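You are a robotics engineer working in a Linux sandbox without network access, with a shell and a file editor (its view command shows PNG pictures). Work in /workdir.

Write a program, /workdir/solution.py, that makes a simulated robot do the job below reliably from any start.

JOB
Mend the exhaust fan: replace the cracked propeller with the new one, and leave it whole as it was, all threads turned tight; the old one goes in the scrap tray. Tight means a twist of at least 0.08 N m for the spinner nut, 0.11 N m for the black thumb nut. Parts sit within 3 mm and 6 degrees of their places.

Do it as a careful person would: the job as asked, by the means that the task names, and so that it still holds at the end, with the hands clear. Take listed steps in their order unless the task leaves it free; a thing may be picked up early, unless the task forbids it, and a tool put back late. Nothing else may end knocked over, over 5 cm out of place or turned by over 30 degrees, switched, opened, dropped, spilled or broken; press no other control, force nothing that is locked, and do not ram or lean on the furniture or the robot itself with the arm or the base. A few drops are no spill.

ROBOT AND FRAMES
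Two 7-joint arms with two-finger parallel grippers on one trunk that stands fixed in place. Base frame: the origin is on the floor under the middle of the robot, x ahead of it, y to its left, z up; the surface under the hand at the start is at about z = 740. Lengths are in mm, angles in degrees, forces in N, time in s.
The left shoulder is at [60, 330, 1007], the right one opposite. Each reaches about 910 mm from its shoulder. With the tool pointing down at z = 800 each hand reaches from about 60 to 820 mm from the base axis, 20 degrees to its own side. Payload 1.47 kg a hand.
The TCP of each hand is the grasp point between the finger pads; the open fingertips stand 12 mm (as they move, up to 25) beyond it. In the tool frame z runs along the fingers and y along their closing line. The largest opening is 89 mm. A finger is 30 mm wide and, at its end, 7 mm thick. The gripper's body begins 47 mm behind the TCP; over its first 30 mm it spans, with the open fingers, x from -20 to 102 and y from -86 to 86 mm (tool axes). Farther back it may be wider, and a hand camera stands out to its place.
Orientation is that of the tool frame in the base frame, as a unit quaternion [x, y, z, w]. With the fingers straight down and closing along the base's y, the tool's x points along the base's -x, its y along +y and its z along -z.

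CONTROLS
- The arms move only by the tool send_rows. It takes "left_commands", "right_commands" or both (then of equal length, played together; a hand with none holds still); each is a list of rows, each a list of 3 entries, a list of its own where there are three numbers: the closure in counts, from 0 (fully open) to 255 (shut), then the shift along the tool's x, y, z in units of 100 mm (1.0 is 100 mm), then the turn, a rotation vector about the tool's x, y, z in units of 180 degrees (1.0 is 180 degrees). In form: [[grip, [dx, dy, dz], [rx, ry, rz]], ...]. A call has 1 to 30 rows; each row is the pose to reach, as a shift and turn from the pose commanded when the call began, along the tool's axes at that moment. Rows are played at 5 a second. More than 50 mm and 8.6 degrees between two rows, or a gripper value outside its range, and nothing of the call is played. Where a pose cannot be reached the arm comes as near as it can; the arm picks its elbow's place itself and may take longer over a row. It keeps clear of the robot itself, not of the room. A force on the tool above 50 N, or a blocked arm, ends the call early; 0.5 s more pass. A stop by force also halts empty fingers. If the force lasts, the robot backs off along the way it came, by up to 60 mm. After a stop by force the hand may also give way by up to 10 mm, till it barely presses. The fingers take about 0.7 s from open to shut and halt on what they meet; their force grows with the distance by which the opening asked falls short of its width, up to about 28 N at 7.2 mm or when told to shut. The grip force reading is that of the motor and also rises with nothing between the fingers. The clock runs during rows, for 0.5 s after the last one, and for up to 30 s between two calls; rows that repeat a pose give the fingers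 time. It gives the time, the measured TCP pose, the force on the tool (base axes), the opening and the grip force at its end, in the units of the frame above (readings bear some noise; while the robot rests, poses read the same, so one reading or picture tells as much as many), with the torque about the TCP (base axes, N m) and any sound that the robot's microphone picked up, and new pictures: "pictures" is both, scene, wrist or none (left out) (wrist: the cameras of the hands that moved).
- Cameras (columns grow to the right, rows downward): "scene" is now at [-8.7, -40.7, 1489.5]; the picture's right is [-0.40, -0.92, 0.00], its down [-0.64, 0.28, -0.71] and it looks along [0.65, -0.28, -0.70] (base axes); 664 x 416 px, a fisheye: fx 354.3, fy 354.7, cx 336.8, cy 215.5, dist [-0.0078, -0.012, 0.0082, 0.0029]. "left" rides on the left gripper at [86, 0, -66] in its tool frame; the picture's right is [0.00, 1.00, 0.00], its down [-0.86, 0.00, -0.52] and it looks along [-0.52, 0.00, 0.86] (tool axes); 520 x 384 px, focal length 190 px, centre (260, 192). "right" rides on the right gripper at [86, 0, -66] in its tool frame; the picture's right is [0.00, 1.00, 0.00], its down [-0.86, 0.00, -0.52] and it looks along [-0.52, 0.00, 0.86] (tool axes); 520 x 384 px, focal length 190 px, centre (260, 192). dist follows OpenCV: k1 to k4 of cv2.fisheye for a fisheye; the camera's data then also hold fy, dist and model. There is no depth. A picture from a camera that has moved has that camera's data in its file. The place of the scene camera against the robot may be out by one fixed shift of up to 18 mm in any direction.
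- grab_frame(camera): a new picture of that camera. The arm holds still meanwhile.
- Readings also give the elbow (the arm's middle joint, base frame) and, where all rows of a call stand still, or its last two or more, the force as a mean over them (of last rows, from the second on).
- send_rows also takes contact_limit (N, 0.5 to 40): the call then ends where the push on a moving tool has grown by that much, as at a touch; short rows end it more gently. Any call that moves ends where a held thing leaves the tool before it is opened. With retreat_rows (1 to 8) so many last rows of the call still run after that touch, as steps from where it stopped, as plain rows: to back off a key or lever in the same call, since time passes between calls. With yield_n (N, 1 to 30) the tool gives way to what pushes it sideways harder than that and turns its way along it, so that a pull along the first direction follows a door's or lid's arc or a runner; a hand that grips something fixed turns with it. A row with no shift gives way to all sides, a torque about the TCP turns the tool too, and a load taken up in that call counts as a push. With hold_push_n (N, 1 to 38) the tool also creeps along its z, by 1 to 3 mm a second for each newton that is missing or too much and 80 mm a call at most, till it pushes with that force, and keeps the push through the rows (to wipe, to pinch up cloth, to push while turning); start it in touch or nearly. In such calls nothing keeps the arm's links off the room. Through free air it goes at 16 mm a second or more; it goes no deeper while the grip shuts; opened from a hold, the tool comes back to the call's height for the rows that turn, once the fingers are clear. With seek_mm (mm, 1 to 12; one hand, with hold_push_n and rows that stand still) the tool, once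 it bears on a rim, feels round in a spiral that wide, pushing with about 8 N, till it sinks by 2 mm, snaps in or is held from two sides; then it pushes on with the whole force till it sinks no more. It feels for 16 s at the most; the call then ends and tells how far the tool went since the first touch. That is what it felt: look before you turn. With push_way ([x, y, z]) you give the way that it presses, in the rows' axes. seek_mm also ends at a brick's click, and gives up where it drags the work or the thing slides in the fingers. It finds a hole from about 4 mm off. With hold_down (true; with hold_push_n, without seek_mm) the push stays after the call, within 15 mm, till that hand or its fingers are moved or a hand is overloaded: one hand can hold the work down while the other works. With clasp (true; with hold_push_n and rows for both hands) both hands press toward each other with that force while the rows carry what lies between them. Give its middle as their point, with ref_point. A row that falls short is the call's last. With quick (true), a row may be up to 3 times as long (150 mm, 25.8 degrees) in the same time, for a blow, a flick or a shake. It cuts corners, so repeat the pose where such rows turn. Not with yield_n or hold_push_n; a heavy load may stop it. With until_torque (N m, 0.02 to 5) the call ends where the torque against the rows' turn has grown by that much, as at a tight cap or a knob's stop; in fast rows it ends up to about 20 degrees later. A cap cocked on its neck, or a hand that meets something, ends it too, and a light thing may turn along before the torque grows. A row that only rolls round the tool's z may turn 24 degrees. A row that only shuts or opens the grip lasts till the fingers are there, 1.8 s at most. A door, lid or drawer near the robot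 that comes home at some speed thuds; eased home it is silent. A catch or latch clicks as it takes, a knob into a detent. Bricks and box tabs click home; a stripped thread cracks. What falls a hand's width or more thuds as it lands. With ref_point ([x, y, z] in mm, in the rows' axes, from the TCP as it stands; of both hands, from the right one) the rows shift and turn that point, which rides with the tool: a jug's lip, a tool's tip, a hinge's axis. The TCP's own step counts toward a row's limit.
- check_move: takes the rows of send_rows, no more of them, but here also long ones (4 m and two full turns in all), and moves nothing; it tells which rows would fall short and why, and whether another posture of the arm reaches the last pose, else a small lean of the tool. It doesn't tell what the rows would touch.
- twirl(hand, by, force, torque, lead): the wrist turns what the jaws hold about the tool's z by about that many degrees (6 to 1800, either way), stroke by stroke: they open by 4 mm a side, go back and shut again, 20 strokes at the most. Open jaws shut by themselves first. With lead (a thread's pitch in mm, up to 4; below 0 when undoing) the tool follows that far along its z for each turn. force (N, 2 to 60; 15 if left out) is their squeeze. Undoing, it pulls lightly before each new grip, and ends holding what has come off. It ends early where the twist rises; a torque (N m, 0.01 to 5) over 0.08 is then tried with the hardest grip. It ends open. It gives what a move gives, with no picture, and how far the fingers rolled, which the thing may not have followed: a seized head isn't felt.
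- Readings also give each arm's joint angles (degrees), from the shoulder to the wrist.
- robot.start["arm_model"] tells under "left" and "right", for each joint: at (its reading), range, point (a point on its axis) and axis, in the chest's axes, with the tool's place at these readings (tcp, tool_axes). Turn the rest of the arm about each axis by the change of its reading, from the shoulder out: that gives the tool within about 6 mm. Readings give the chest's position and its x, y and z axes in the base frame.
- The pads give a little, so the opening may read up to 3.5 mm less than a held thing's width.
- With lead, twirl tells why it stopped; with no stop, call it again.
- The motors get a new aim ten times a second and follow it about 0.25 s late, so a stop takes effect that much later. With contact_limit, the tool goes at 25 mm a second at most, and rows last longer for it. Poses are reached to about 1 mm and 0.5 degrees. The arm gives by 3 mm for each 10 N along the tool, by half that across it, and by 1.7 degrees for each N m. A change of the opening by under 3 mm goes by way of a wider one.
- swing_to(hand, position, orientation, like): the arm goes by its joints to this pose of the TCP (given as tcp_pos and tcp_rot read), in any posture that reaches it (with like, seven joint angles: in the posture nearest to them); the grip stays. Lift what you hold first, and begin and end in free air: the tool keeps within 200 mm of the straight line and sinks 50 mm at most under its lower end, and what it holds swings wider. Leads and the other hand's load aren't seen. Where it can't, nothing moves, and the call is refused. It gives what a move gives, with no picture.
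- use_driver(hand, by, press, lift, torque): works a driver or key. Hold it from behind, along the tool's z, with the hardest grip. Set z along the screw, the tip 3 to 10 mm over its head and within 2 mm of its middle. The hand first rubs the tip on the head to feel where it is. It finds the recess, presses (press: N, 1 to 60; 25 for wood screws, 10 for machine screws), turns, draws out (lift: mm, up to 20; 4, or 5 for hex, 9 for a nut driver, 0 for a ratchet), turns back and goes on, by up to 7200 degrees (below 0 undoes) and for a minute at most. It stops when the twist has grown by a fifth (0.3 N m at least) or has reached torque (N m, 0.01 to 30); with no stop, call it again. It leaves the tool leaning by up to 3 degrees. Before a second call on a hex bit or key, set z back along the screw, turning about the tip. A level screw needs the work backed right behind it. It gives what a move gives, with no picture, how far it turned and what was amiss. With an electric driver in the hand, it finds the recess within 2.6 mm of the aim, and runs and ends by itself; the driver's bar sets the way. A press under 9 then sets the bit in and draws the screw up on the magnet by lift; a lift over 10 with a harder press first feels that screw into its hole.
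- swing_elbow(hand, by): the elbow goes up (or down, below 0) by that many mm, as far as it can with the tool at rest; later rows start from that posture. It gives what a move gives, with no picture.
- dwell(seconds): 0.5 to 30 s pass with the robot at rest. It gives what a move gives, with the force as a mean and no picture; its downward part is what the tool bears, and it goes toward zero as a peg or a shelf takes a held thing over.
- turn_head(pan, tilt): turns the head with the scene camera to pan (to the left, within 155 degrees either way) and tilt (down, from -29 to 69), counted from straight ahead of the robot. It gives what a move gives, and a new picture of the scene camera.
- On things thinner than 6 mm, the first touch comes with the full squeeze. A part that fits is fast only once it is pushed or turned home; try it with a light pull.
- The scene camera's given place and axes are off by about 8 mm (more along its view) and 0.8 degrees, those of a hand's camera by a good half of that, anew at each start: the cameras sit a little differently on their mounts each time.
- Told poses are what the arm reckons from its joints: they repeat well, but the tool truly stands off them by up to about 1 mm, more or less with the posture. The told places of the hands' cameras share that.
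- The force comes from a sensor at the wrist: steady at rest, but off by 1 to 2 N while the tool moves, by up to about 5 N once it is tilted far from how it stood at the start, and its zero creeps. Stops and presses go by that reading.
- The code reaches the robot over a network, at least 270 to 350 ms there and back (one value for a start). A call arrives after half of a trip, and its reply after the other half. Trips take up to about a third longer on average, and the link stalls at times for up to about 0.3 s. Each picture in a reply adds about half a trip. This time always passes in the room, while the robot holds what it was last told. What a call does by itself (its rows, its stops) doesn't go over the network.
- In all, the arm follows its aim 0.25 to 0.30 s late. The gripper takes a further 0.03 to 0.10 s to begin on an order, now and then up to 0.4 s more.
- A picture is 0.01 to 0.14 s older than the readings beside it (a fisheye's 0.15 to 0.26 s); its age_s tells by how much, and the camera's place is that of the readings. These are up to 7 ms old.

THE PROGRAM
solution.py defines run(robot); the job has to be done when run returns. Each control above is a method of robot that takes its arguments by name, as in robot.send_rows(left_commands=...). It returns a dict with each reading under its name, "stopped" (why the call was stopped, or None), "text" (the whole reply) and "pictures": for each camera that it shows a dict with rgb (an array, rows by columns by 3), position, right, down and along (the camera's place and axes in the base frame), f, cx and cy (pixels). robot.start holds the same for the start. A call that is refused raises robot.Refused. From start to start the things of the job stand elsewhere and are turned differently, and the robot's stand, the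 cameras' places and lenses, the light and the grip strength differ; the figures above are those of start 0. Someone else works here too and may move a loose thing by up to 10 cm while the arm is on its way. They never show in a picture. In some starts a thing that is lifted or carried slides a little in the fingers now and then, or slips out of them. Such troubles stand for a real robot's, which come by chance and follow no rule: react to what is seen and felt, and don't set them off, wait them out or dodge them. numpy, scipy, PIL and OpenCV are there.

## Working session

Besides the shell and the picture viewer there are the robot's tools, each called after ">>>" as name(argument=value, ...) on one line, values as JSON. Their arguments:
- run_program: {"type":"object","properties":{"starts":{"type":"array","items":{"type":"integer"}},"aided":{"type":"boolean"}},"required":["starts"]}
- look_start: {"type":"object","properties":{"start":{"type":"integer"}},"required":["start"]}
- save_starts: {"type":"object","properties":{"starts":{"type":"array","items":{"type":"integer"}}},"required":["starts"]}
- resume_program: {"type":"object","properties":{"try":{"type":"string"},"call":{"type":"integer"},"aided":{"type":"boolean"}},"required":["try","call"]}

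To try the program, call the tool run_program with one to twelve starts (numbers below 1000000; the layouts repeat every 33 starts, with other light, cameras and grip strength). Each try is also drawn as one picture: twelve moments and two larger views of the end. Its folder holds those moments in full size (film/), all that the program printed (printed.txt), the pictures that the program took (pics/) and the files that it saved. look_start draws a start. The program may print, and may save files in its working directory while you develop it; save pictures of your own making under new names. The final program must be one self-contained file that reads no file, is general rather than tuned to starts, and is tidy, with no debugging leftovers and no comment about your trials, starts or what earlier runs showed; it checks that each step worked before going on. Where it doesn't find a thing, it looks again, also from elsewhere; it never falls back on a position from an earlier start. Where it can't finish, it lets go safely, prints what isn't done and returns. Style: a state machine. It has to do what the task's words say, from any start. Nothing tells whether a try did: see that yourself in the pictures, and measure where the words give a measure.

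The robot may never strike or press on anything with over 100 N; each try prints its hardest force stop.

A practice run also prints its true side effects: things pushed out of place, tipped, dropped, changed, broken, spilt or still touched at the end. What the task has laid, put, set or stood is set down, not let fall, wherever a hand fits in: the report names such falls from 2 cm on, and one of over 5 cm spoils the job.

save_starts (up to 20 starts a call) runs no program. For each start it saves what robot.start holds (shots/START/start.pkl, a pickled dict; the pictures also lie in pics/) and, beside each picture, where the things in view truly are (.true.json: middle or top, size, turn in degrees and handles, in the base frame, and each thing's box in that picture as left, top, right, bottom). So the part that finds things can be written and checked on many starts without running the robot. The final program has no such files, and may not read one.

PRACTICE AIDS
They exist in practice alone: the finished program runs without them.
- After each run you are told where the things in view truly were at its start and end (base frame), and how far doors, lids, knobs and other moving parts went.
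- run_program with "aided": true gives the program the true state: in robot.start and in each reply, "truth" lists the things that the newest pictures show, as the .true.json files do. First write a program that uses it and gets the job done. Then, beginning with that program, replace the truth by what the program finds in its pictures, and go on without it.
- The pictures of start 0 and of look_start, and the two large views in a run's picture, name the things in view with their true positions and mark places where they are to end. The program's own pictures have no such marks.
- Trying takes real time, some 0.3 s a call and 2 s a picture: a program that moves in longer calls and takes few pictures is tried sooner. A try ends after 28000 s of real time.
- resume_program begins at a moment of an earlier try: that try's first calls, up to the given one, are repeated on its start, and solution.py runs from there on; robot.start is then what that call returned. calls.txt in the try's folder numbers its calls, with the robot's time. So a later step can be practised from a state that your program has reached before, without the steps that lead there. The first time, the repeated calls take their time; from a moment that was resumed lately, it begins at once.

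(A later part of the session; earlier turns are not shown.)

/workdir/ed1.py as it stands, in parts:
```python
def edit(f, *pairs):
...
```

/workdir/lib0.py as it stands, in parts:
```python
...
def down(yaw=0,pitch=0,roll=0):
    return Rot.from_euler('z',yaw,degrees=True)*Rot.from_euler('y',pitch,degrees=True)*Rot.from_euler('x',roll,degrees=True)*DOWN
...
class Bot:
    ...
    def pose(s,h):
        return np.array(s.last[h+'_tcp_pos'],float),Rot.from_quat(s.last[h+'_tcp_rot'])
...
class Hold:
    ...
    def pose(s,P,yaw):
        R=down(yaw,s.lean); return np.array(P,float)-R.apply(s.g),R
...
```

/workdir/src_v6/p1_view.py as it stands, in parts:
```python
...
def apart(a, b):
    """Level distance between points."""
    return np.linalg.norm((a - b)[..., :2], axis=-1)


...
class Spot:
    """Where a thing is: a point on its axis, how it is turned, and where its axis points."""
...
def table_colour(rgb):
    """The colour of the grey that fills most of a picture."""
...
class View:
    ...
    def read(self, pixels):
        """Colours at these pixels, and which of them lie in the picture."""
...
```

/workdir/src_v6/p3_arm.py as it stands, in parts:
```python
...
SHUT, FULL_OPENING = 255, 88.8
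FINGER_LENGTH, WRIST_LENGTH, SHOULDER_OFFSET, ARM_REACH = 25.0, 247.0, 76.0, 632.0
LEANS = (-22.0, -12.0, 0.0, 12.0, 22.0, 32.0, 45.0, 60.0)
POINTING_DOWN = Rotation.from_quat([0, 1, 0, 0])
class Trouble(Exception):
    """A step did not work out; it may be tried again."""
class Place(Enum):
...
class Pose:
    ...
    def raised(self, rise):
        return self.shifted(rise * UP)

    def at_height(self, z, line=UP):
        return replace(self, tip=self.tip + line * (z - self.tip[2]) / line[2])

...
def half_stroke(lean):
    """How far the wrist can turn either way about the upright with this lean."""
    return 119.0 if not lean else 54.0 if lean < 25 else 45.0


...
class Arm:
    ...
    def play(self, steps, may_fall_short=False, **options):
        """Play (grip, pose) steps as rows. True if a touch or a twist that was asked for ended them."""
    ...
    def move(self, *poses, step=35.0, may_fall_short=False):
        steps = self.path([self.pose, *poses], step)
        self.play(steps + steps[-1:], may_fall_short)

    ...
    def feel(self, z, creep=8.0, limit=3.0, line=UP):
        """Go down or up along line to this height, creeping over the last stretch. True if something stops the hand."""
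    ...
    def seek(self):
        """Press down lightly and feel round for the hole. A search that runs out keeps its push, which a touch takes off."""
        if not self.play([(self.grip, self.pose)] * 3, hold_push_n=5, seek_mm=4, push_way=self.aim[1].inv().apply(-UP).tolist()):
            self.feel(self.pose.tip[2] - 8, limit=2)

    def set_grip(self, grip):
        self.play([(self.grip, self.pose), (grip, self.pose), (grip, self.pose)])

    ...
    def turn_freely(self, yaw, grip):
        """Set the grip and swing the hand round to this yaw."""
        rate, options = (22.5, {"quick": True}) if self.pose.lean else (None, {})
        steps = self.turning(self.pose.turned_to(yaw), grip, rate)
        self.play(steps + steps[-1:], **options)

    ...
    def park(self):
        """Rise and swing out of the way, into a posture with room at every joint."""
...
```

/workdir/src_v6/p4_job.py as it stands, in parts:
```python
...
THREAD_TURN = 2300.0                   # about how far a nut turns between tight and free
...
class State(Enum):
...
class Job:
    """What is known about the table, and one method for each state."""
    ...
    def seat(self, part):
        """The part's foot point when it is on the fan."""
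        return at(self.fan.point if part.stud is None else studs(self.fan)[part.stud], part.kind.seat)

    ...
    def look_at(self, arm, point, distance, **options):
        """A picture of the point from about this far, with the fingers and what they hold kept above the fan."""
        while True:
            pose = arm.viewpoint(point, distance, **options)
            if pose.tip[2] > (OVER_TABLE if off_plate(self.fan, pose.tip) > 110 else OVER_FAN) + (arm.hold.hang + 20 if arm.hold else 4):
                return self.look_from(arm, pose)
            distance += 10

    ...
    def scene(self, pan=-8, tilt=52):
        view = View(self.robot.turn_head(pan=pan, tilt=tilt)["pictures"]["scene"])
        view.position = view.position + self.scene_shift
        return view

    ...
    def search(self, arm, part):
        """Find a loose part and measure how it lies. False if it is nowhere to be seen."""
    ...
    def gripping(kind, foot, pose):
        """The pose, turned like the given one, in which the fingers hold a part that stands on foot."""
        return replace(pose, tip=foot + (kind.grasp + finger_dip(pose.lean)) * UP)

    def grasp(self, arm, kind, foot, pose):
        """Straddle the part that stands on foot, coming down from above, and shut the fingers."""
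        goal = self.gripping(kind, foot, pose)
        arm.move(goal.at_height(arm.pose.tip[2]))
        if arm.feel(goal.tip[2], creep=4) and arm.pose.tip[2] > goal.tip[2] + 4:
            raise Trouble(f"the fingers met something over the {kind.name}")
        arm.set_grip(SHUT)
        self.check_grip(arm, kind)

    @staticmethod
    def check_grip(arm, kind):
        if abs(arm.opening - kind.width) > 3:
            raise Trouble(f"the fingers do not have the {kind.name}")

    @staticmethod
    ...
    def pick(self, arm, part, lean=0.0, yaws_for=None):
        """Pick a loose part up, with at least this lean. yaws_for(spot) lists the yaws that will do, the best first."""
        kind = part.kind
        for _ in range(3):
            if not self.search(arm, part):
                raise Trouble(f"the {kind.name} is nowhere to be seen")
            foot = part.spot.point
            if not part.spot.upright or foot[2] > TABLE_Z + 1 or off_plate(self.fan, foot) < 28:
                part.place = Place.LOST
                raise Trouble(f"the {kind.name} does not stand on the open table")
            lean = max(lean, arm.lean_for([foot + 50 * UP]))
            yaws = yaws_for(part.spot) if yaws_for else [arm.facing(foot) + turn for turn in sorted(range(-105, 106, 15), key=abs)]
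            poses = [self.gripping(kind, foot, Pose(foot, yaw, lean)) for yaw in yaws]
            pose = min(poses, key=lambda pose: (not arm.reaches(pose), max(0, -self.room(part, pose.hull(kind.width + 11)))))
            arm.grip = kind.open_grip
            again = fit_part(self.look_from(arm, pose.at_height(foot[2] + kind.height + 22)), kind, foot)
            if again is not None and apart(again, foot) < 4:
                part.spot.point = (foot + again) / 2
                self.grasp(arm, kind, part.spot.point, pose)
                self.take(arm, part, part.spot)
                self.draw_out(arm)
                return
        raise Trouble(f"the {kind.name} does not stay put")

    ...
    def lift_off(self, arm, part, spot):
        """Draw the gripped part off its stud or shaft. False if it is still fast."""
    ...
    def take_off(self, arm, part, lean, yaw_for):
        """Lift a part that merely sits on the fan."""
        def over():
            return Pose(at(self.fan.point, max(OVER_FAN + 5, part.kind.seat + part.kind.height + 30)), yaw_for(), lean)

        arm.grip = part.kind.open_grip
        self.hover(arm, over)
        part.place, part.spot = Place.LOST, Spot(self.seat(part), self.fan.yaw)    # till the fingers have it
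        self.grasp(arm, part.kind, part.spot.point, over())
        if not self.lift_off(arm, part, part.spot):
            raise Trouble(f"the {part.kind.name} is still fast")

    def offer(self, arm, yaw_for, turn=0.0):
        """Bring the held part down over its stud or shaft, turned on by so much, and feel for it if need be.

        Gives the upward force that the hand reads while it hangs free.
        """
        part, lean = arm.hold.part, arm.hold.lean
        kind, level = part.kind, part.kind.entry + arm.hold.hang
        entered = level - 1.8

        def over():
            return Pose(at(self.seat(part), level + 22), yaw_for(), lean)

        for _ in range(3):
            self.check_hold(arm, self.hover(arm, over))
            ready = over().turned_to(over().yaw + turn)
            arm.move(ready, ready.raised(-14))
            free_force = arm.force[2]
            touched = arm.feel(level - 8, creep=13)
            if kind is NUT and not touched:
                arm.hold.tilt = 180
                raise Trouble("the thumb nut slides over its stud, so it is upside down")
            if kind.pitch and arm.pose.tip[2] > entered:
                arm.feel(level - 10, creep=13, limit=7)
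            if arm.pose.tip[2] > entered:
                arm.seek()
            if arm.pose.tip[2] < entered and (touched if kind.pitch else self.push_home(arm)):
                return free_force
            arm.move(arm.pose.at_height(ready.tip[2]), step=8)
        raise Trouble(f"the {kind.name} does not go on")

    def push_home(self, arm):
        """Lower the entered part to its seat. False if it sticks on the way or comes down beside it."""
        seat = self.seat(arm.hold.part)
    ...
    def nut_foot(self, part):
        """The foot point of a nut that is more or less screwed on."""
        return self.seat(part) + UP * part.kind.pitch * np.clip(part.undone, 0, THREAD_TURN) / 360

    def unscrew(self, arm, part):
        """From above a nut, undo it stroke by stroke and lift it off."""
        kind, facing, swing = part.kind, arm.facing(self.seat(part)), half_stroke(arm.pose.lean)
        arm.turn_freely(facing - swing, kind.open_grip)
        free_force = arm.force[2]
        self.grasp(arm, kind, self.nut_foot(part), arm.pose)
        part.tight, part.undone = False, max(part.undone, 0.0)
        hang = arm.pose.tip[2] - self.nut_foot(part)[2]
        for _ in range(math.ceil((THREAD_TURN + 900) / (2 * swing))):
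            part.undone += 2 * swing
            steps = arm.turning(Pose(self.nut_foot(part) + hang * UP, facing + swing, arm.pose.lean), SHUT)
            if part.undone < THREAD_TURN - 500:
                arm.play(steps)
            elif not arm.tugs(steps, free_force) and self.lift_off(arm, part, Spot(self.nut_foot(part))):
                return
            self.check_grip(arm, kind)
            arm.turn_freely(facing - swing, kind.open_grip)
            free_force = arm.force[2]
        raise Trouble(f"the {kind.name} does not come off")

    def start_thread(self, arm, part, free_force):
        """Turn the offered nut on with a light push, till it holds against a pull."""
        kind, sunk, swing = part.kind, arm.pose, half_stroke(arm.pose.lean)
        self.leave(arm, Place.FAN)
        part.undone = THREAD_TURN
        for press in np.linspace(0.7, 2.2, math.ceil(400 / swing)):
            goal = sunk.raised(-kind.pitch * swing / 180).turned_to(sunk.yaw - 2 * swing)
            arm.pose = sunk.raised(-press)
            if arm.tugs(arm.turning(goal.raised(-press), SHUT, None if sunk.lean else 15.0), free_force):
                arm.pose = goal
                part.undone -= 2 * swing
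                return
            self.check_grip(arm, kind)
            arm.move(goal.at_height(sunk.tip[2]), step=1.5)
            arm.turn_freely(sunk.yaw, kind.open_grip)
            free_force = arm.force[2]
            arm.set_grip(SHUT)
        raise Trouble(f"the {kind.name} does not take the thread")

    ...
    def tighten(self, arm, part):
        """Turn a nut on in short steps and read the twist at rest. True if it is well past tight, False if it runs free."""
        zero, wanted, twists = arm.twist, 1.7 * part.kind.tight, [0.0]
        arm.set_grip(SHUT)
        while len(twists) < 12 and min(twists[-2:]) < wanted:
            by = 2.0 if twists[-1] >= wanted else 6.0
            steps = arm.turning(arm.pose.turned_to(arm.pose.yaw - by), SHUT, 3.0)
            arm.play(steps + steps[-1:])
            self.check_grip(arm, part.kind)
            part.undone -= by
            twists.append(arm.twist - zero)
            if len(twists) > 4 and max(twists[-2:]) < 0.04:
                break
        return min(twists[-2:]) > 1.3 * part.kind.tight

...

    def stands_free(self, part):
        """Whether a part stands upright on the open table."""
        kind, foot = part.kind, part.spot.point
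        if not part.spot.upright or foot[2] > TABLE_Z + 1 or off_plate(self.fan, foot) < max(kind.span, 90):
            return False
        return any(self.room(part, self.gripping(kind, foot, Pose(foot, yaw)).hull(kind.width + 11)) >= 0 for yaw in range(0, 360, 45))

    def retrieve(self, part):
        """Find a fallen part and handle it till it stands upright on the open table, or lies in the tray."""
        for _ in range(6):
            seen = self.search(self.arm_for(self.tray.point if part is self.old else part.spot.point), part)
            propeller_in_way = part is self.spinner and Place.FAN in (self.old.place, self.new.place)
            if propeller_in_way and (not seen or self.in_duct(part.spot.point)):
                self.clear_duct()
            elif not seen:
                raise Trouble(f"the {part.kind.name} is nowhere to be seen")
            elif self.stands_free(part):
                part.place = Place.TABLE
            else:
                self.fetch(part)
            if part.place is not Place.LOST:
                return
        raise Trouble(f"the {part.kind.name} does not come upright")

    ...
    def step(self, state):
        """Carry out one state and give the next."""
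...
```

View /workdir/v/m140b.png

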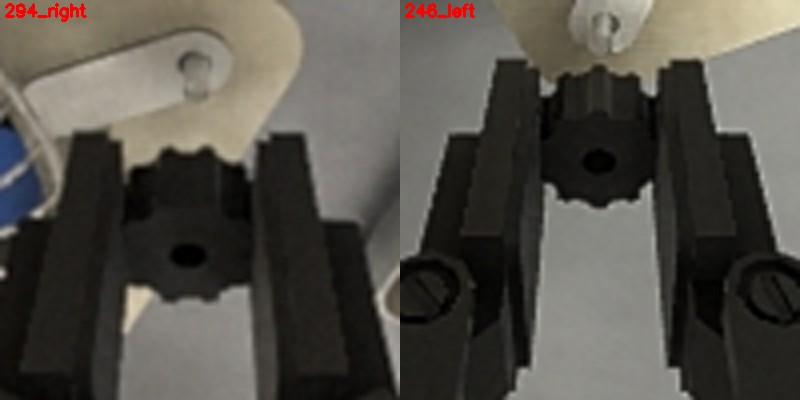

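```bash
cd /workdir && cat > t43.py <<'EOF'
import glob,re,sys
for f in sorted(glob.glob('runs/02[3-6]_*/log.txt')+glob.glob('runs/0[3-9]*/log.txt')):
    lines=open(f).read().split('\n')
    for i,l in enumerate(lines):
        if 'START_THREAD' in l:
            j=i-1; seq=[]
            while 'check_hold' not in lines[j]:
                m=re.search(r"  (move|feel|seek) (\w) n\d+ <\[\S+ \S+ (\S+)\] \S+ (\S+)> e\S+ \S+ \S+ F\[(.*?)\]",lines[j])
                if m: seq.append(f"{m[1][0]}{m[3]}({m[5]})"); lean=m[4]
                j-=1
            k=i+1;n=0
            while 'RUN_DOWN' not in lines[k] and 'TROUBLE' not in lines[k]:
                n+= ' tugs ' in lines[k]; k+=1
            print(f[5:8],f[14:17],l.split()[4][:4],lean,' '.join(seq[::-1]),'strokes',n,'X'*('TROUBLE' in lines[k]))
EOF
python3 t43.py | grep -E "^02[56]" | sort -k3,3 -k4,4n
```

```text
025 112 spin 0 m814.8(-0.4 -0.4 -0.1) f803.8(-0.3 0.0 0.4) strokes 1 
025 113 spin 0 m814.4(-0.3 0.3 0.3) f804.1(-0.7 0.5 0.7) strokes 1 
025 114 spin 0 m814.7(-0.1 -0.2 0.2) f803.9(0.0 0.0 0.5) strokes 1 
025 115 spin 0 m814.7(0.1 0.4 0.0) f804.6(-0.2 0.3 -0.6) strokes 1 
025 116 spin 0 m815.1(-0.2 -0.2 0.0) f804.2(0.0 -0.5 0.6) strokes 1 
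025 117 spin 0 m815.2(0.3 0.0 0.4) f803.4(0.1 -0.6 1.3) strokes 1 
025 118 spin 0 m814.7(0.4 0.3 0.3) f804.3(0.8 0.8 0.1) strokes 1 
025 119 spin 0 m816.0(0.6 0.3 0.0) f803.6(0.4 -0.1 0.1) strokes 1 
025 120 spin 0 m814.9(0.3 -0.3 0.1) f804.1(0.5 -0.2 0.2) strokes 1 
025 121 spin 0 m815.2(0.0 0.0 -0.5) f803.7(0.0 -0.3 0.1) strokes 1 
025 122 spin 0 m814.9(0.3 0.2 0.0) f804.3(0.1 0.2 0.1) strokes 1 
025 123 spin 0 m815.1(-0.2 -0.5 0.2) f803.4(0.2 -1.1 -2.2) strokes 1 
026 124 spin 0 m815.3(-0.3 -0.3 0.0) f805.5(-0.2 -0.3 0.9) f805.5(-0.5 -0.2 1.1) s803.0(-0.2 -0.4 1.2) strokes 1 
026 125 spin 0 m814.7(-0.1 -0.2 -0.5) f806.4(-0.2 -0.3 0.2) f806.4(-0.3 -0.3 0.3) s803.9(0.5 -0.4 0.0) strokes 1 
026 126 spin 0 m814.7(-0.1 0.0 -0.3) f804.2(-0.7 0.0 0.4) strokes 1 
026 127 spin 0 m814.2(0.6 0.1 0.3) f806.4(0.5 -0.1 0.8) f806.4(0.2 0.0 0.5) s804.2(0.0 -0.7 1.3) strokes 1 
026 128 spin 0 m814.4(-0.5 0.0 -0.3) f803.5(1.6 0.2 -2.8) strokes 1 
026 129 spin 0 m815.5(0.3 -0.1 0.3) f806.4(-0.1 -0.5 0.4) f806.4(0.1 -0.2 0.7) s803.9(0.3 -0.6 0.9) strokes 1 
025 112 thum 0 m822.3(-0.3 0.0 0.0) f813.1(-0.2 0.0 0.2) s809.7(-1.5 -0.5 1.5) strokes 1 
025 113 thum 0 m821.6(-0.1 0.9 0.7) f810.0(0.0 0.8 0.8) strokes 1 
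025 114 thum 0 m821.6(-0.1 -0.3 0.1) f810.1(-0.4 -0.2 0.2) strokes 1 
025 114 thum 0 m822.6(0.0 0.1 -0.3) f810.5(-0.3 0.1 0.2) strokes 1 
025 115 thum 0 m822.7(-0.2 0.6 -0.7) f810.9(1.1 0.3 -2.8) strokes 1 
025 116 thum 0 m821.8(0.4 -0.2 -0.4) f810.3(0.2 -0.4 -0.6) strokes 1 
025 116 thum 0 m822.2(-0.3 -0.3 0.6) f810.0(-0.2 -0.8 0.3) strokes 1 
025 116 thum 0 m822.7(0.3 0.0 -0.5) f813.3(-0.1 0.0 0.0) s809.3(-1.6 -0.2 6.6) strokes 4 X
025 117 thum 0 m821.8(0.1 -0.5 0.3) f813.9(-0.2 -0.5 0.2) s810.3(0.3 -1.2 0.8) strokes 1 
025 117 thum 0 m822.1(0.4 -1.3 0.6) f810.1(0.1 -1.0 0.5) strokes 1 
025 118 thum 0 m822.1(0.9 -0.2 -0.4) f809.5(1.4 -0.1 -0.2) strokes 1 
025 119 thum 0 m822.3(0.5 -0.3 0.4) f810.7(0.1 -0.2 0.5) strokes 1 
025 119 thum 0 m822.8(0.0 -0.2 -0.3) f810.5(0.3 -0.6 0.1) strokes 1 
025 120 thum 0 m822.3(0.6 0.1 0.1) f810.3(0.5 -0.1 0.2) strokes 1 
025 121 thum 0 m822.5(0.1 0.2 -0.5) f813.8(-0.1 0.4 0.0) s810.2(0.6 0.1 0.1) strokes 1 
025 121 thum 0 m822.8(-0.5 -0.4 -0.3) f810.2(-0.1 0.0 0.2) strokes 1 
025 122 thum 0 m822.5(0.3 0.5 0.0) f810.4(0.1 0.4 0.4) strokes 1 
025 123 thum 0 m822.1(-0.5 -0.3 0.0) f810.7(0.0 -0.8 0.5) strokes 1 
026 124 thum 0 m822.4(-0.2 0.0 0.6) f814.4(-0.2 0.2 0.8) f810.3(3.6 -1.1 0.0) strokes 1 
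026 125 thum 0 m821.9(0.6 0.1 0.5) f814.0(0.7 0.1 0.9) f814.0(0.6 0.2 1.0) s809.6(3.3 0.3 0.5) strokes 1 
026 125 thum 0 m822.6(-0.2 -0.4 -0.5) f815.1(0.1 -0.6 0.1) f810.7(0.9 -0.6 -0.2) strokes 1 
026 126 thum 0 m822.5(0.1 0.1 0.2) f815.0(0.0 0.0 0.4) f815.0(0.0 0.3 0.6) s810.5(0.3 -1.0 0.9) strokes 1 
026 127 thum 0 m822.1(-0.1 -0.7 0.5) f813.4(-0.5 -0.9 0.9) f809.2(-0.1 -0.4 5.7) strokes 2 
026 127 thum 0 m822.7(0.0 -0.5 -0.2) f810.1(-0.1 0.0 0.0) strokes 1 
026 128 thum 0 m822.3(-0.5 0.5 0.1) f810.4(0.0 0.5 0.7) strokes 1 
026 128 thum 0 m822.3(-0.5 0.5 0.2) f814.4(-0.6 -0.1 1.0) f806.0(-1.3 -0.4 3.3) strokes 4 X
026 128 thum 0 m822.7(-0.4 -0.1 -0.5) f814.5(-0.5 0.1 -0.3) f814.5(-0.6 0.1 0.1) s810.2(-0.4 -1.1 0.1) strokes 1 
026 129 thum 0 m822.0(0.2 -0.1 0.2) f812.9(0.4 -0.5 -0.5) f809.9(0.2 -0.8 0.8) strokes 1 
026 129 thum 0 m822.5(-0.8 -0.2 -0.4) f813.9(-0.1 -0.4 0.4) f813.9(-0.6 -0.2 0.4) s809.5(-1.6 -0.6 -0.1) strokes 1 
025 112 thum 22 m825.7(-0.3 -0.2 0.5) f814.0(0.9 -0.5 0.0) strokes 1 
025 113 thum 22 m826.8(-0.2 1.1 0.6) f816.9(-0.8 1.2 0.5) s813.7(-1.0 1.0 1.5) strokes 1 
025 115 thum 22 m826.6(-0.4 0.6 -0.5) f812.1(0.2 -0.1 -1.7) strokes 1 
025 118 thum 22 m826.3(-0.6 0.7 0.0) f813.8(-0.5 0.6 0.3) strokes 1 
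025 120 thum 22 m826.2(0.9 0.2 -0.5) f814.1(1.2 0.0 -0.1) strokes 1 
025 122 thum 22 m825.6(0.2 0.2 -0.1) f816.8(-0.5 -0.3 -0.2) s812.9(-2.2 -3.0 6.9) strokes 2 
025 123 thum 22 m826.0(-0.5 -0.6 0.0) f814.3(-0.5 -0.8 0.2) strokes 1 
026 124 thum 22 m826.4(0.4 0.5 0.5) f818.9(0.0 0.5 1.1) f818.7(-0.4 0.5 1.1) s814.7(0.9 0.8 1.8) strokes 1 
026 126 thum 22 m826.3(-1.1 -0.3 -1.3) f818.1(-1.6 0.1 -0.7) f818.1(-1.4 0.0 -0.7) s814.0(-0.4 -0.5 -0.4) strokes 2 
```

```bash
cd /workdir && cat ed1.py | head -20; python3 - <<'EOF'
from ed1 import edit
edit('src/p4_job.py',
('''    def grasp(self, arm, kind, foot, pose):
        """Straddle the part that stands on foot, coming down from above, and shut the fingers."""
        goal = self.gripping(kind, foot, pose)
        arm.move(goal.at_height(arm.pose.tip[2]))
        if arm.feel(goal.tip[2], creep=4) and arm.pose.tip[2] > goal.tip[2] + 4:
            raise Trouble(f"the fingers met something over the {kind.name}")
        arm.set_grip(SHUT)
        self.check_grip(arm, kind)

    @staticmethod
    def check_grip(arm, kind):
        if abs(arm.opening - kind.width) > 3:
            raise Trouble(f"the fingers do not have the {kind.name}")
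''','''    def grasp(self, arm, part, foot, pose):
        """Straddle the part that stands on foot, coming down from above, and shut the fingers."""
        goal = self.gripping(part.kind, foot, pose)
        part.spot = replace(part.spot, point=foot) if part.spot else Spot(foot)
        arm.move(goal.at_height(arm.pose.tip[2]))
        if arm.feel(goal.tip[2], creep=4) and arm.pose.tip[2] > goal.tip[2] + 4:
            part.place = Place.LOST
            raise Trouble(f"the fingers met something over the {part.kind.name}")
        arm.set_grip(SHUT)
        self.check_grip(arm, part)

    @staticmethod
    def check_grip(arm, part):
        if abs(arm.opening - part.kind.width) > 3:
            part.place = Place.LOST
            raise Trouble(f"the fingers do not have the {part.kind.name}")
'''),
('''                part.spot.point = (foot + again) / 2
                self.grasp(arm, kind, part.spot.point, pose)
''','''                self.grasp(arm, part, (foot + again) / 2, pose)
'''),
('''        part.place, part.spot = Place.LOST, Spot(self.seat(part), self.fan.yaw)    # till the fingers have it
        self.grasp(arm, part.kind, part.spot.point, over())
        if not self.lift_off(arm, part, part.spot):
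''','''        part.spot = Spot(self.seat(part), self.fan.yaw)
        self.grasp(arm, part, part.spot.point, over())
        if not self.lift_off(arm, part, part.spot):
'''),
('''            if kind is NUT and not touched:
                arm.hold.tilt = 180
                raise Trouble("the thumb nut slides over its stud, so it is upside down")
            if kind.pitch and arm.pose.tip[2] > entered:
                arm.feel(level - 10, creep=13, limit=7)
            if arm.pose.tip[2] > entered:
                arm.seek()
            if arm.pose.tip[2] < entered and (touched if kind.pitch else self.push_home(arm)):
''','''            if kind.pitch and arm.pose.tip[2] > entered:
                arm.feel(level - 10, creep=13, limit=7)
            if arm.pose.tip[2] > entered:
                arm.seek()
            if kind.pitch and touched:    # on down to where the thread begins
                touched = arm.feel(level - 8, creep=13)
            if kind is NUT and not touched:
                arm.hold.tilt = 180
                raise Trouble("the thumb nut slides over its stud, so it is upside down")
            if arm.pose.tip[2] < entered and (touched if kind.pitch else self.push_home(arm)):
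'''),
('''        self.grasp(arm, kind, self.nut_foot(part), arm.pose)
''','''        self.grasp(arm, part, self.nut_foot(part), arm.pose)
'''),
('''                return
            self.check_grip(arm, kind)
            arm.turn_freely(facing - swing, kind.open_grip)
''','''                return
            self.check_grip(arm, part)
            arm.turn_freely(facing - swing, kind.open_grip)
'''),
('''        """Turn the offered nut on with a light push, till it holds against a pull."""
        kind, sunk, swing = part.kind, arm.pose, half_stroke(arm.pose.lean)
''','''        """Turn the offered nut on with a light push, till it holds against a pull. It is let go only while it is sunk."""
        kind, sunk, swing, hang = part.kind, arm.pose, half_stroke(arm.pose.lean), arm.hold.hang
'''),
('''            self.check_grip(arm, kind)
            arm.move(goal.at_height(sunk.tip[2]), step=1.5)
            arm.turn_freely(sunk.yaw, kind.open_grip)
            free_force = arm.force[2]
            arm.set_grip(SHUT)
''','''            self.check_grip(arm, part)
            arm.move(arm.pose.raised(3))
            arm.feel(sunk.tip[2] - 3, creep=10)
            if arm.pose.tip[2] > sunk.tip[2] + 1.2 and self.lift_off(arm, part, Spot(arm.pose.tip - hang * UP)):
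                break
            sunk = sunk.at_height(min(sunk.tip[2], arm.pose.tip[2]))
            arm.turn_freely(sunk.yaw, kind.open_grip)
            free_force = arm.force[2]
            arm.set_grip(SHUT)
'''),
('''            self.check_grip(arm, kind)
            part.undone -= start.yaw - arm.pose.yaw
''','''            self.check_grip(arm, part)
            part.undone -= start.yaw - arm.pose.yaw
'''),
('''            self.check_grip(arm, part.kind)
            part.undone -= by
''','''            self.check_grip(arm, part)
            part.undone -= by
'''),
('''        """Find a fallen part and handle it till it stands upright on the open table, or lies in the tray."""
''','''        """Find a lost part and handle it till it stands upright on the open table, lies in the tray or proves to be on its thread."""
'''),
('''            propeller_in_way = part is self.spinner and Place.FAN in (self.old.place, self.new.place)
            if propeller_in_way and''','''            propeller_in_way = part is self.spinner and Place.FAN in (self.old.place, self.new.place)
            if seen and part.kind.pitch and np.linalg.norm(part.spot.point - self.nut_foot(part)) < 4.5:
                part.place = Place.FAN
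            elif propeller_in_way and'''),
)
EOF
grep -n "check_grip\|self.grasp" src/p4_job.py; grep -n "def tugs" -A8 src/p3_arm.py
```

```text
def edit(f, *pairs):
    s=open(f).read()
    for old,new in pairs:
        if isinstance(old,tuple):
            a=s.index(old[0]); b=s.index(old[1],a); s=s[:a]+new+s[b:]
        else:
            assert s.count(old)==1,(s.count(old),old); s=s.replace(old,new)
    open(f,'w').write(s)
272:        self.check_grip(arm, part)
275:    def check_grip(arm, part):
317:                self.grasp(arm, part, (foot + again) / 2, pose)
391:        self.grasp(arm, part, part.spot.point, over())
475:        self.grasp(arm, part, self.nut_foot(part), arm.pose)
485:            self.check_grip(arm, part)
502:            self.check_grip(arm, part)
527:            self.check_grip(arm, part)
544:            self.check_grip(arm, part)
286:    def tugs(self, steps, free_force):
287-        """After the steps, pull up a little. True if what the fingers grip holds them down."""
288-        pose = steps[-1][1]
289-        self.play(steps + [(SHUT, pose.raised(2))] + [(SHUT, pose.raised(4))] * 2)
290-        self.pose = pose
291-        return self.force[2] < free_force - 2.3
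292-
293-    def park(self):
294-        """Rise and swing out of the way, into a posture with room at every joint."""
```

```bash
cd /workdir && python3 - <<'EOF'
from ed1 import edit
edit('src/p3_arm.py',
('''        """After the steps, pull up a little. True if what the fingers grip holds them down."""
        pose = steps[-1][1]
        self.play(steps + [(SHUT, pose.raised(2))] + [(SHUT, pose.raised(4))] * 2)
''','''        """After the steps, pull up a little. True if what the fingers grip holds them down. The next move undoes the pull."""
        pose = steps[-1][1]
        self.play(steps + [(SHUT, pose.raised(TUG / 2))] + [(SHUT, pose.raised(TUG))] * 2)
'''),
('''LEANS = (''','''TUG = 4.0    # how far the hand rises to try whether a nut holds
LEANS = ('''))
edit('src/p4_job.py',
('''            arm.move(arm.pose.raised(3))
''','''            arm.pose = arm.pose.raised(TUG)
'''),
('''            if seen and part.kind.pitch and np.linalg.norm(part.spot.point - self.nut_foot(part)) < 4.5:
''','''            if seen and self.on_thread(part):
'''),
('''    def stands_free(self, part):''','''    def on_thread(self, part):
        """Whether a part is a nut that stands on its stud or shaft."""
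        foot, seat = part.spot.point, self.seat(part)
        return bool(part.kind.pitch) and part.spot.upright and apart(foot, seat) < 4 and foot[2] > seat[2] - 6

    def stands_free(self, part):'''))
EOF
cat > ex14.py <<'EOF'

# ===== experiment: resume with the far nut standing on the plate (practice only)
from PIL import Image as _Image
def _resume(robot):
    pics = {}
    for h in ('left', 'right'):
        pics[h] = robot.grab_frame(camera=h)['pictures'][h]
    robot.start['pictures'] = pics
    job = Job(robot)
    for arm in job.arms:
        arm.grey = table_colour(np.array(_Image.open(f'/workdir/runs/027_start140/pics/{"240_left" if arm.name == "left" else "288_right"}.png').convert('RGB'))) if False else arm.grey
        arm.grip = 160
    job.fan = Spot(np.array([598.0, 41.0, 802.0]), 135.5)
    job.tray = Spot(np.array([696.0, -231.0, 744.0]), 6.0)
    job.old.place, job.old.spot = Place.TRAY, Spot(job.tray.point)
    job.new.place = Place.FAN
    job.nuts[0].tight = job.spinner.tight = True
    job.nuts[1].undone, job.nuts[1].spot = THREAD_TURN, Spot(job.seat(job.nuts[1]))
    for arm in job.arms: arm.park()
    job.overview = job.scene()
    for arm in job.arms:
        v = job.look_at(arm, np.array([420.0, 100.0 * arm.side, 740.0]), 200) if arm is job.right else None
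        if v: arm.grey = table_colour(v.picture['rgb'])
    job.left.grey = job.right.grey
    state = State.NUTS_ON
    while state is not State.DONE:
        state = job.step(state)
    print(job.task)
_run = _resume
EOF
python3 build.py devlog.py ex14.py
```

```text
(no output)
```

>>> resume_program(try="027_start140", call=258, aided=true)

```text
start 140: the program ran to its end; ended at 1232 s after 141 calls; force stops 0; side effects: none; picture: runs/029_start140/film.png
truly, at the start (base frame, mm): new propeller middle [401.0, -193.0, 753.0], turned 24.0 degrees; small wire guard middle [600.0, 40.0, 817.0], turned -90.0 degrees; spinner nut middle [600.0, 40.0, 801.0], turned -90.0 degrees; black thumb nut middle [514.0, 126.0, 810.0], turned -90.0 degrees; black thumb nut middle [686.0, -46.0, 810.0], turned -90.0 degrees; cracked propeller middle [600.0, 40.0, 780.0], turned -90.0 degrees; scrap top [696.0, -231.0, 744.0], turned -84.0 degrees; red cross screwdriver middle [450.0, -584.0, 811.0], turned -90.0 degrees; scrap tray middle [696.0, -231.0, 752.0], turned -84.0 degrees; exhaust fan middle [600.0, 40.0, 776.0], turned -90.0 degrees; tool block middle [450.0, -585.0, 763.0], turned -90.0 degrees
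truly, at the end (base frame, mm): new propeller middle [597.0, 41.0, 780.0], turned 0.0 degrees; small wire guard middle [597.0, 41.0, 817.0], turned -89.0 degrees; black thumb nut middle [511.0, 127.0, 810.0], turned 94.0 degrees; black thumb nut middle [683.0, -45.0, 810.0], turned 155.0 degrees; cracked propeller middle [697.0, -231.0, 757.0], turned -116.0 degrees; scrap top [696.0, -231.0, 744.0], turned -84.0 degrees; red cross screwdriver middle [450.0, -584.0, 811.0], turned -90.0 degrees; tool block middle [450.0, -585.0, 763.0], turned -90.0 degrees; pinion spindle middle [450.0, -680.0, 779.0], turned -90.0 degrees; worm gear middle [540.0, -640.0, 745.0], turned -92.0 degrees; yellow t-shirt middle [686.0, 451.0, 742.0], its own corners (two of the hem, then the upper outer ends) [[443.0, 601.0, 742.0], [467.0, 268.0, 742.0], [818.0, 207.0, 743.0], [783.0, 711.0, 743.0]], the middle of its top edge [888.0, 465.0, 742.0], 100% lying open; parts block middle [450.0, -715.0, 750.0], turned -90.0 degrees; large spur gear middle [450.0, -740.0, 774.0], turned -90.0 degrees; worm shaft middle [640.0, -640.0, 759.0], turned -90.0 degrees; shaft rest middle [640.0, -640.0, 750.0], turned -90.0 degrees; scrap tray middle [696.0, -231.0, 752.0], turned -84.0 degrees
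Setback, trying to tighten the thumb nuts: the fingers do not have the thumb nut
Setback, trying to tighten the thumb nuts: the thumb nut slides over its stud, so it is upside down
State.INSPECT
calls 141 clock 1232.3
```

```bash
cd /workdir && grep -vE "turn_freely|run_down |    truth|swing_to" runs/029_start140/log.txt | cut -c1-200 | sed -n 14,140p
```

```text
  12  846.8   move r n3 <[683.7 -44.5 849.8] 85.5 0> e[-0.6 -0.1 -0.2] F[-0.1 -0.5 -0.7] Tz-0.010 w31.7 J1/7=28/117 
  13  850.3   feel r n13 <[683.9 -44.4 811.0] 85.5 0> e[-0.4 0.0 0.4] F[-0.4 -0.2 -0.9] Tz0.000 w31.7 J1/7=27/118 
  14  852.2   set_grip r n3 <[683.9 -44.5 810.0] 85.5 0> e[-0.4 -0.1 -0.6] F[0.1 -0.6 -0.6] Tz-0.020 w4.5 J1/7=27/118 
  14  852.2 TROUBLE grasp Trouble('the fingers do not have the thumb nut')
  14  852.2 RECOVER 
  15  854.1   set_grip r n3 <[684.1 -44.2 810.4] 85.5 0> e[-0.2 0.2 -0.2] F[-0.3 -0.2 -0.8] Tz-0.010 w30.7 J1/7=27/118 
  15  854.1 RETRIEVE thumb nut1
  15  854.1 SEARCH right thumb nut1
  15  854.1 MEASURE right thumb nut1 [684.3 -44.5 809.1] ([512.7 127.9 804.0])
  16  856.6   look r n8 <[688.8 -63.2 869.8] 105.0 0> e[-0.3 -0.1 0.1] F[0.0 0.0 -1.0] Tz-0.010 w30.7 J1/7=23/98 
  17  860.1   look r n12 <[694.1 -53.4 869.6] 164.8 0> e[0.4 0.3 -0.1] F[-0.1 -0.4 -1.0] Tz-0.000 w30.7 J1/7=20/41 
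  17  860.1     find_part(thumb nut, [684.3 -44.5 809.1], 40, ([512.7 127.9 804.0])) -> ([688.65 -10.39 801.34] 0.00)
  17  860.1    -> True
  17  860.1 FETCH thumb nut1
  17  860.1 BEST_GRIP thumb nut1
  18  860.1 check_move every row is in reach
  18  860.1    -> (right,<[695.3 -12.6 805.8] 161.9 12>,[0.0 0.0 1.0],12.00)
  19  863.3   move r n5 <[694.9 -12.6 851.8] 162.1 12> e[-0.4 -0.0 -0.2] F[-0.1 -0.6 -0.8] Tz0.011 w30.7 J1/7=27/53 
  20  867.2   feel r n15 <[694.8 -12.2 806.1] 162.0 12> e[-0.5 0.3 0.3] F[-0.8 -0.3 0.4] Tz0.001 w30.7 J1/7=27/54 
  21  868.9   set_grip r n3 <[695.2 -12.3 806.3] 162.0 12> e[-0.1 0.2 0.5] F[-0.2 -0.6 1.7] Tz0.011 w20.3 J1/7=27/54 
  22  872.2   feel r n12 <[694.9 -12.5 851.9] 162.0 12> e[-0.4 0.0 -0.1] F[-0.2 -0.2 -1.3] Tz0.001 w20.3 J1/7=27/53 
  23  874.1   move r n5 <[695.0 -12.6 852.5] 162.0 12> e[-0.3 -0.1 0.0] F[-0.2 0.2 -1.1] Tz-0.010 w20.3 J1/7=27/53 
  24  875.5 turn_head 
  24  875.5     free_place(([598.5 41.7 802.0] 134.88), [338.5 111.7 802.0], 130, (([696.0 -231.0 744.0],96),([696.0 -231.0 744.0],134.90)), f) -> [338.48 111.70 740.00]
  24  875.5     free_place(([598.5 41.7 802.0] 134.88), [338.5 -28.3 802.0], 22, (([696.0 -231.0 744.0],96),([696.0 -231.0 744.0],134.90),([338.5 111.7 740.0],150)), f) -> [368.48 -98.30 740.00]
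  24  875.5 SET_DOWN right [368.5 -98.3 740.0] Place.LOST
  25  880.0   move r n17 <[368.7 -98.1 776.9] 216.8 12> e[0.2 0.2 -0.6] F[-0.1 -0.2 -1.1] Tz0.000 w20.3 J1/7=21/-1 
  26  883.9   feel r n23 <[369.1 -98.6 744.6] 216.7 12> e[0.6 -0.3 11.1] F[-0.1 -0.4 -0.7] Tz0.001 w20.3 J1/7=21/6 ["stopped in row 15 (right hand): the force on the tool changed by as much as was ask
  27  885.6   set_grip r n3 <[368.1 -98.3 744.7] 216.7 12> e[-0.4 0.0 0.1] F[0.1 -0.3 -1.0] Tz0.001 w31.2 J1/7=21/6 
  28  887.5   look r n5 <[368.4 -98.0 789.2] 216.7 12> e[-0.1 0.3 -0.4] F[0.0 -0.3 -0.6] Tz0.001 w31.2 J1/7=20/-3 
  28  887.5     fit_part[set_down](thumb nut, [368.5 -98.3 740.0]) -> [-5.50 -4.00]
  29  890.4   move r n9 <[373.1 -219.2 935.2] 197.1 7> e[-0.0 -0.2 0.2] F[0.1 -0.2 -1.1] Tz0.000 w31.2 J1/7=12/-2 
  30  892.7 SEARCH right thumb nut1
  30  892.7 MEASURE right thumb nut1 [368.5 -98.3 737.1] ([512.7 127.9 804.0])
  31  897.9   look r n17 <[299.4 -88.5 820.4] 216.7 0> e[0.9 -0.1 -0.0] F[-0.3 -0.4 -0.7] Tz0.000 w31.2 J1/7=18/0 
  32  900.5   look r n8 <[358.7 -168.7 820.1] 216.7 0> e[0.0 -0.2 -0.3] F[0.0 0.1 -1.0] Tz0.000 w31.2 J1/7=11/-13 
  32  900.5     find_part(thumb nut, [368.5 -98.3 737.1], 40, ([512.7 127.9 804.0])) -> None
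  32  900.5     find_part(thumb nut, [368.5 -98.3 737.1], 150, ([512.7 127.9 804.0])) -> None
  33  904.9   look r n7 <[372.5 -94.8 806.3] 217.1 0> e[-0.6 0.3 -0.1] F[-0.2 -0.5 -0.8] Tz-0.010 w31.2 J1/7=13/-1 
  33  904.9     find_part(thumb nut, [368.5 -98.3 737.1], 40, ([512.7 127.9 804.0])) -> None
  33  904.9     find_part(thumb nut, [368.5 -98.3 737.1], 40, ([512.7 127.9 804.0])) -> ([363.24 -102.17 740.00] 0.00)
  33  904.9    -> True
  34  908.5   move r n9 <[376.0 -218.0 935.4] 197.2 0> e[0.2 -1.0 0.4] F[-0.2 -0.1 -1.4] Tz-0.010 w31.2 J1/7=6/-4 
  35  910.7 NUTS_ON 
  35  910.7 PICK right thumb nut1 0.00
  35  910.7 SEARCH right thumb nut1
  35  910.7 MEASURE right thumb nut1 [363.2 -102.2 740.0] ([512.7 127.9 804.0])
  36  915.8   look r n17 <[293.3 -92.2 823.7] 216.8 0> e[0.0 0.1 0.4] F[0.1 -0.3 -0.9] Tz-0.000 w31.2 J1/7=18/-0 
  37  918.5   look r n8 <[352.9 -173.0 823.1] 216.8 0> e[-0.5 -0.6 -0.2] F[-0.1 -0.4 -0.8] Tz-0.000 w31.2 J1/7=11/-14 
  37  918.5     find_part(thumb nut, [363.2 -102.2 740.0], 40, ([512.7 127.9 804.0])) -> None
  37  918.5     find_part(thumb nut, [363.2 -102.2 740.0], 150, ([512.7 127.9 804.0])) -> None
  38  923.0   look r n7 <[367.8 -98.6 809.1] 216.8 0> e[-0.0 0.4 -0.2] F[-0.1 -0.2 -1.2] Tz-0.000 w31.2 J1/7=13/-2 
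  38  923.0     find_part(thumb nut, [363.2 -102.2 740.0], 40, ([512.7 127.9 804.0])) -> None
  38  923.0     find_part(thumb nut, [363.2 -102.2 740.0], 40, ([512.7 127.9 804.0])) -> ([362.88 -102.51 740.00] 0.00)
  38  923.0    -> True
  39  926.1   look r n6 <[363.1 -102.3 774.0] 216.8 0> e[0.2 0.2 0.0] F[0.0 -0.4 -0.8] Tz-0.010 w31.2 J1/7=13/1 
  39  926.1     fit_part[pick](thumb nut, [362.9 -102.5 740.0]) -> [0.50 0.50]
  39  926.1 GRASP right thumb nut1 [363.1 -102.3 740.0] <[362.9 -102.5 741.5] 216.9 0>
  40  927.8   move r n3 <[363.4 -102.5 774.1] 217.0 0> e[0.3 -0.3 0.1] F[0.0 -0.6 -1.1] Tz0.000 w31.2 J1/7=13/1 
  41  931.1   feel r n12 <[363.9 -102.7 741.5] 216.8 0> e[0.8 -0.5 0.0] F[0.0 -0.1 -0.8] Tz-0.010 w31.2 J1/7=13/6 
  42  933.2   set_grip r n3 <[363.9 -102.7 741.6] 216.8 0> e[0.8 -0.5 0.1] F[0.0 -0.2 -0.8] Tz-0.010 w20.3 J1/7=13/6 
  43  935.1   move r n5 <[363.3 -102.7 766.5] 216.8 0> e[0.2 -0.5 0.0] F[0.1 -0.4 -0.8] Tz-0.010 w20.3 J1/7=13/2 
  43  935.1 OFFER right f 119.00
  44  939.8   look r n18 <[684.8 -45.0 836.4] 204.6 0> e[0.6 -0.5 -0.1] F[0.3 -0.1 -1.3] Tz-0.010 w20.3 J1/7=17/5 
  44  939.8     find_fan(([598.5 41.7 802.0] 134.88)) -> ([597.71 41.42 802.00] 135.04)
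  44  939.8     fit_part[check_hold](thumb nut, [684.8 -45.0 834.9]) -> [-1.00 0.00]
  45  944.5   move r n18 <[683.9 -44.5 823.0] 323.7 0> e[0.1 -0.0 0.5] F[0.1 -0.6 -0.8] Tz-0.020 w20.3 J1/7=7/-107 
  46  947.2   feel r n12 <[683.7 -44.1 813.8] 323.7 0> e[0.0 0.4 7.3] F[-0.6 -0.4 -0.3] Tz-0.010 w20.3 J1/7=7/-107 ["stopped in row 9 (right hand): the force on the tool changed by as much as was aske
  47  949.3   feel r n9 <[683.6 -44.2 813.7] 323.7 0> e[-0.1 0.3 9.2] F[-0.6 -0.8 -0.4] Tz-0.010 w20.3 J1/7=7/-107 ["stopped in row 6 (right hand): the force on the tool changed by as much as was aske
  48  952.4   seek r n3 <[683.6 -44.5 805.6] 323.6 0> e[-0.2 0.0 -8.1] F[0.0 -0.3 -0.5] Tz0.000 w20.3 J1/7=7/-106 ['the right tool went since the first touch: [-0.4, -0.3, -8.1]', 'stopped in row 3 (r
  49  953.8   feel r n2 <[683.1 -44.0 806.3] 323.8 0> e[-0.5 0.5 -0.2] F[-0.1 -0.3 -0.9] Tz-0.010 w20.3 J1/7=7/-107 
  49  953.8 TROUBLE offer Trouble('the thumb nut slides over its stud, so it is upside down')
  49  953.8 RECOVER 
  50  955.7   move r n5 <[683.7 -44.2 846.2] 323.6 0> e[0.1 0.3 -0.3] F[-0.2 -0.2 -0.9] Tz0.000 w20.3 J1/7=8/-107 
  51  957.0 turn_head 
  51  957.0     free_place(([597.7 41.4 802.0] 135.04), [337.7 111.4 802.0], 130, (([696.0 -231.0 744.0],96),([696.0 -231.0 744.0],134.90)), f) -> [342.71 111.42 740.00]
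  51  957.0     free_place(([597.7 41.4 802.0] 135.04), [337.7 -28.6 802.0], 22, (([696.0 -231.0 744.0],96),([696.0 -231.0 744.0],134.90),([342.7 111.4 740.0],150)), f) -> [312.71 -103.58 740.00]
  51  957.0 SET_DOWN right [312.7 -103.6 740.0] Place.TABLE
  52  962.0   move r n19 <[312.1 -103.7 771.2] 222.2 0> e[-0.6 -0.1 -0.3] F[-0.1 -0.3 -0.7] Tz-0.000 w20.0 J1/7=4/-6 
  53  965.5   feel r n23 <[312.5 -104.0 741.5] 222.2 0> e[-0.2 -0.4 14.0] F[0.0 -0.1 -1.0] Tz-0.000 w20.0 J1/7=2/1 ["stopped in row 13 (right hand): the force on the tool changed by as much as was ask
  54  967.2   set_grip r n3 <[312.6 -103.9 741.6] 221.9 0> e[-0.1 -0.3 0.1] F[-0.1 -0.3 -0.5] Tz-0.000 w31.2 J1/7=2/1 
  55  969.1   look r n5 <[312.9 -104.2 787.1] 221.9 0> e[0.2 -0.6 0.6] F[0.0 -0.2 -1.0] Tz-0.000 w31.2 J1/7=5/-9 
  55  969.1     fit_part[set_down](thumb nut, [312.7 -103.6 740.0]) -> [-1.00 -0.50]
  55  969.1 RETRIEVE thumb nut1
  55  969.1 SEARCH right thumb nut1
  55  969.1 MEASURE right thumb nut1 [312.7 -103.6 740.0] ([511.7 127.4 804.0])
  56  971.6   look r n7 <[242.1 -99.6 823.0] 221.9 0> e[-0.1 0.2 -0.3] F[0.2 -0.2 -0.8] Tz-0.010 w31.2 J1/7=17/-9 
  57  974.2   look r n8 <[309.1 -174.9 822.8] 221.9 0> e[0.1 -0.5 -0.5] F[0.3 0.0 -1.0] Tz-0.010 w31.2 J1/7=8/-22 
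  57  974.2     find_part(thumb nut, [312.7 -103.6 740.0], 40, ([511.7 127.4 804.0])) -> None
  57  974.2     find_part(thumb nut, [312.7 -103.6 740.0], 150, ([511.7 127.4 804.0])) -> None
  58  978.3   look r n7 <[316.6 -99.9 809.1] 222.1 0> e[-0.4 0.1 -0.2] F[-0.2 -0.1 -0.9] Tz0.010 w31.2 J1/7=7/-9 
  58  978.3     find_part(thumb nut, [312.7 -103.6 740.0], 40, ([511.7 127.4 804.0])) -> None
  58  978.3     find_part(thumb nut, [312.7 -103.6 740.0], 40, ([511.7 127.4 804.0])) -> ([312.21 -103.68 740.00] 0.00)
  58  978.3    -> True
  58  978.3 FETCH thumb nut1
  58  978.3 BEST_GRIP thumb nut1
  59  978.3 check_move every row is in reach
  59  978.3    -> (right,<[312.2 -103.7 745.6] 221.9 -22>,[0.0 0.0 1.0],158.00)
  60  981.7   move r n6 <[313.2 -103.8 852.2] 221.8 -22> e[1.0 -0.1 0.2] F[0.2 -0.3 -0.8] Tz-0.022 w31.2 J1/7=4/0 
  61  988.2   feel r n28 <[312.5 -103.9 745.7] 221.8 -22> e[0.3 -0.2 0.1] F[0.1 -0.3 -0.6] Tz-0.011 w31.2 J1/7=6/9 
  62  989.9   set_grip r n3 <[312.5 -103.9 745.7] 221.8 -22> e[0.3 -0.2 0.1] F[0.2 -0.3 -0.9] Tz-0.022 w20.0 J1/7=6/9 
  63  995.9   feel r n25 <[312.5 -103.6 852.2] 221.8 -22> e[0.3 0.1 0.2] F[-0.2 -0.2 -0.7] Tz-0.010 w20.0 J1/7=3/0 
  64 1000.7   move r n17 <[379.7 -43.1 853.0] 221.9 60> e[-0.2 -0.0 0.5] F[-0.4 -0.3 -1.2] Tz-0.011 w20.0 J1/7=68/6 
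  65 1002.0 turn_head 
  65 1002.0     free_place(([597.7 41.4 802.0] 135.04), [337.7 111.4 802.0], 130, (([696.0 -231.0 744.0],96),([696.0 -231.0 744.0],134.90)), f) -> [342.71 121.42 740.00]
  65 1002.0     free_place(([597.7 41.4 802.0] 135.04), [337.7 -28.6 802.0], 42.00, (([696.0 -231.0 744.0],96),([696.0 -231.0 744.0],134.90),([342.7 121.4 740.0],150)), f) -> [532.71 -368.58 740.00]
  65 1002.0 SET_DOWN right [532.7 -368.6 740.0] Place.LOST
  66 1006.7   move r n18 <[532.6 -368.9 777.9] 175.3 60> e[-0.1 -0.3 0.4] F[-0.9 -0.1 -0.9] Tz0.023 w20.0 J1/7=32/27 
  67 1011.7   feel r n23 <[532.9 -369.0 740.6] 175.3 60> e[0.2 -0.4 7.1] F[-0.7 -0.1 -0.3] Tz0.012 w20.0 J1/7=29/29 ["stopped in row 21 (right hand): the force on the tool changed by as much as was as
  68 1013.5   set_grip r n3 <[532.8 -369.0 740.6] 175.3 60> e[0.1 -0.4 -0.0] F[-0.6 0.0 -0.8] Tz0.011 w31.2 J1/7=29/29 
  69 1015.4   look r n5 <[532.3 -368.9 785.5] 175.3 60> e[-0.4 -0.3 -0.1] F[-1.3 0.2 -1.0] Tz-0.041 w31.2 J1/7=32/26 
  69 1015.4     fit_part[set_down](thumb nut, [532.7 -368.6 740.0]) -> [7.00 5.00]
  70 1018.6   move r n8 <[471.6 -381.1 935.3] 172.2 36> e[-0.0 0.1 0.3] F[-0.3 0.0 -1.3] Tz0.000 w31.2 J1/7=-20/-17 
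  71 1020.9 SEARCH right thumb nut1
  71 1020.9 MEASURE right thumb nut1 [532.7 -368.6 733.1] ([511.7 127.4 804.0])
  72 1023.8   look r n10 <[487.1 -314.9 816.6] 175.1 0> e[0.2 -0.2 0.2] F[0.1 -0.1 -0.7] Tz-0.000 w31.2 J1/7=-6/8 
  73 1026.5   look r n8 <[479.2 -414.6 816.6] 175.6 0> e[0.4 -0.0 0.2] F[-0.1 -0.2 -0.8] Tz0.000 w31.2 J1/7=-13/-7 
  73 1026.5     find_part(thumb nut, [532.7 -368.6 733.1], 40, ([511.7 127.4 804.0])) -> ([534.20 -363.19 750.10] 0.00 ax[1.00 0.00 0.00])
  73 1026.5    -> True
  73 1026.5 FETCH thumb nut1
  73 1026.5 BEST_GRIP thumb nut1
  74 1026.5 check_move every row is in reach
  74 1026.5    -> (right,<[540.2 -363.2 744.5] 180.0 -12>,[0.0 0.0 1.0],78.00)
  75 1030.0   move r n7 <[540.0 -362.5 851.9] 180.1 -12> e[-0.2 0.6 -0.1] F[0.1 -0.6 -0.8] Tz-0.001 w31.2 J1/7=-8/-2 
  76 1036.5   feel r n28 <[540.3 -363.8 744.7] 180.0 -12> e[0.1 -0.6 0.2] F[0.0 -0.4 -0.8] Tz-0.021 w31.2 J1/7=-8/-1 
  77 1038.4   set_grip r n3 <[540.4 -362.6 744.5] 180.0 -12> e[0.2 0.6 0.0] F[0.2 -0.4 -0.8] Tz-0.011 w20.0 J1/7=-8/-1 
  78 1044.3   feel r n25 <[540.0 -363.3 852.4] 180.0 -12> e[-0.2 -0.1 0.4] F[0.1 -0.2 -0.9] Tz-0.010 w20.0 J1/7=-8/-2 
```

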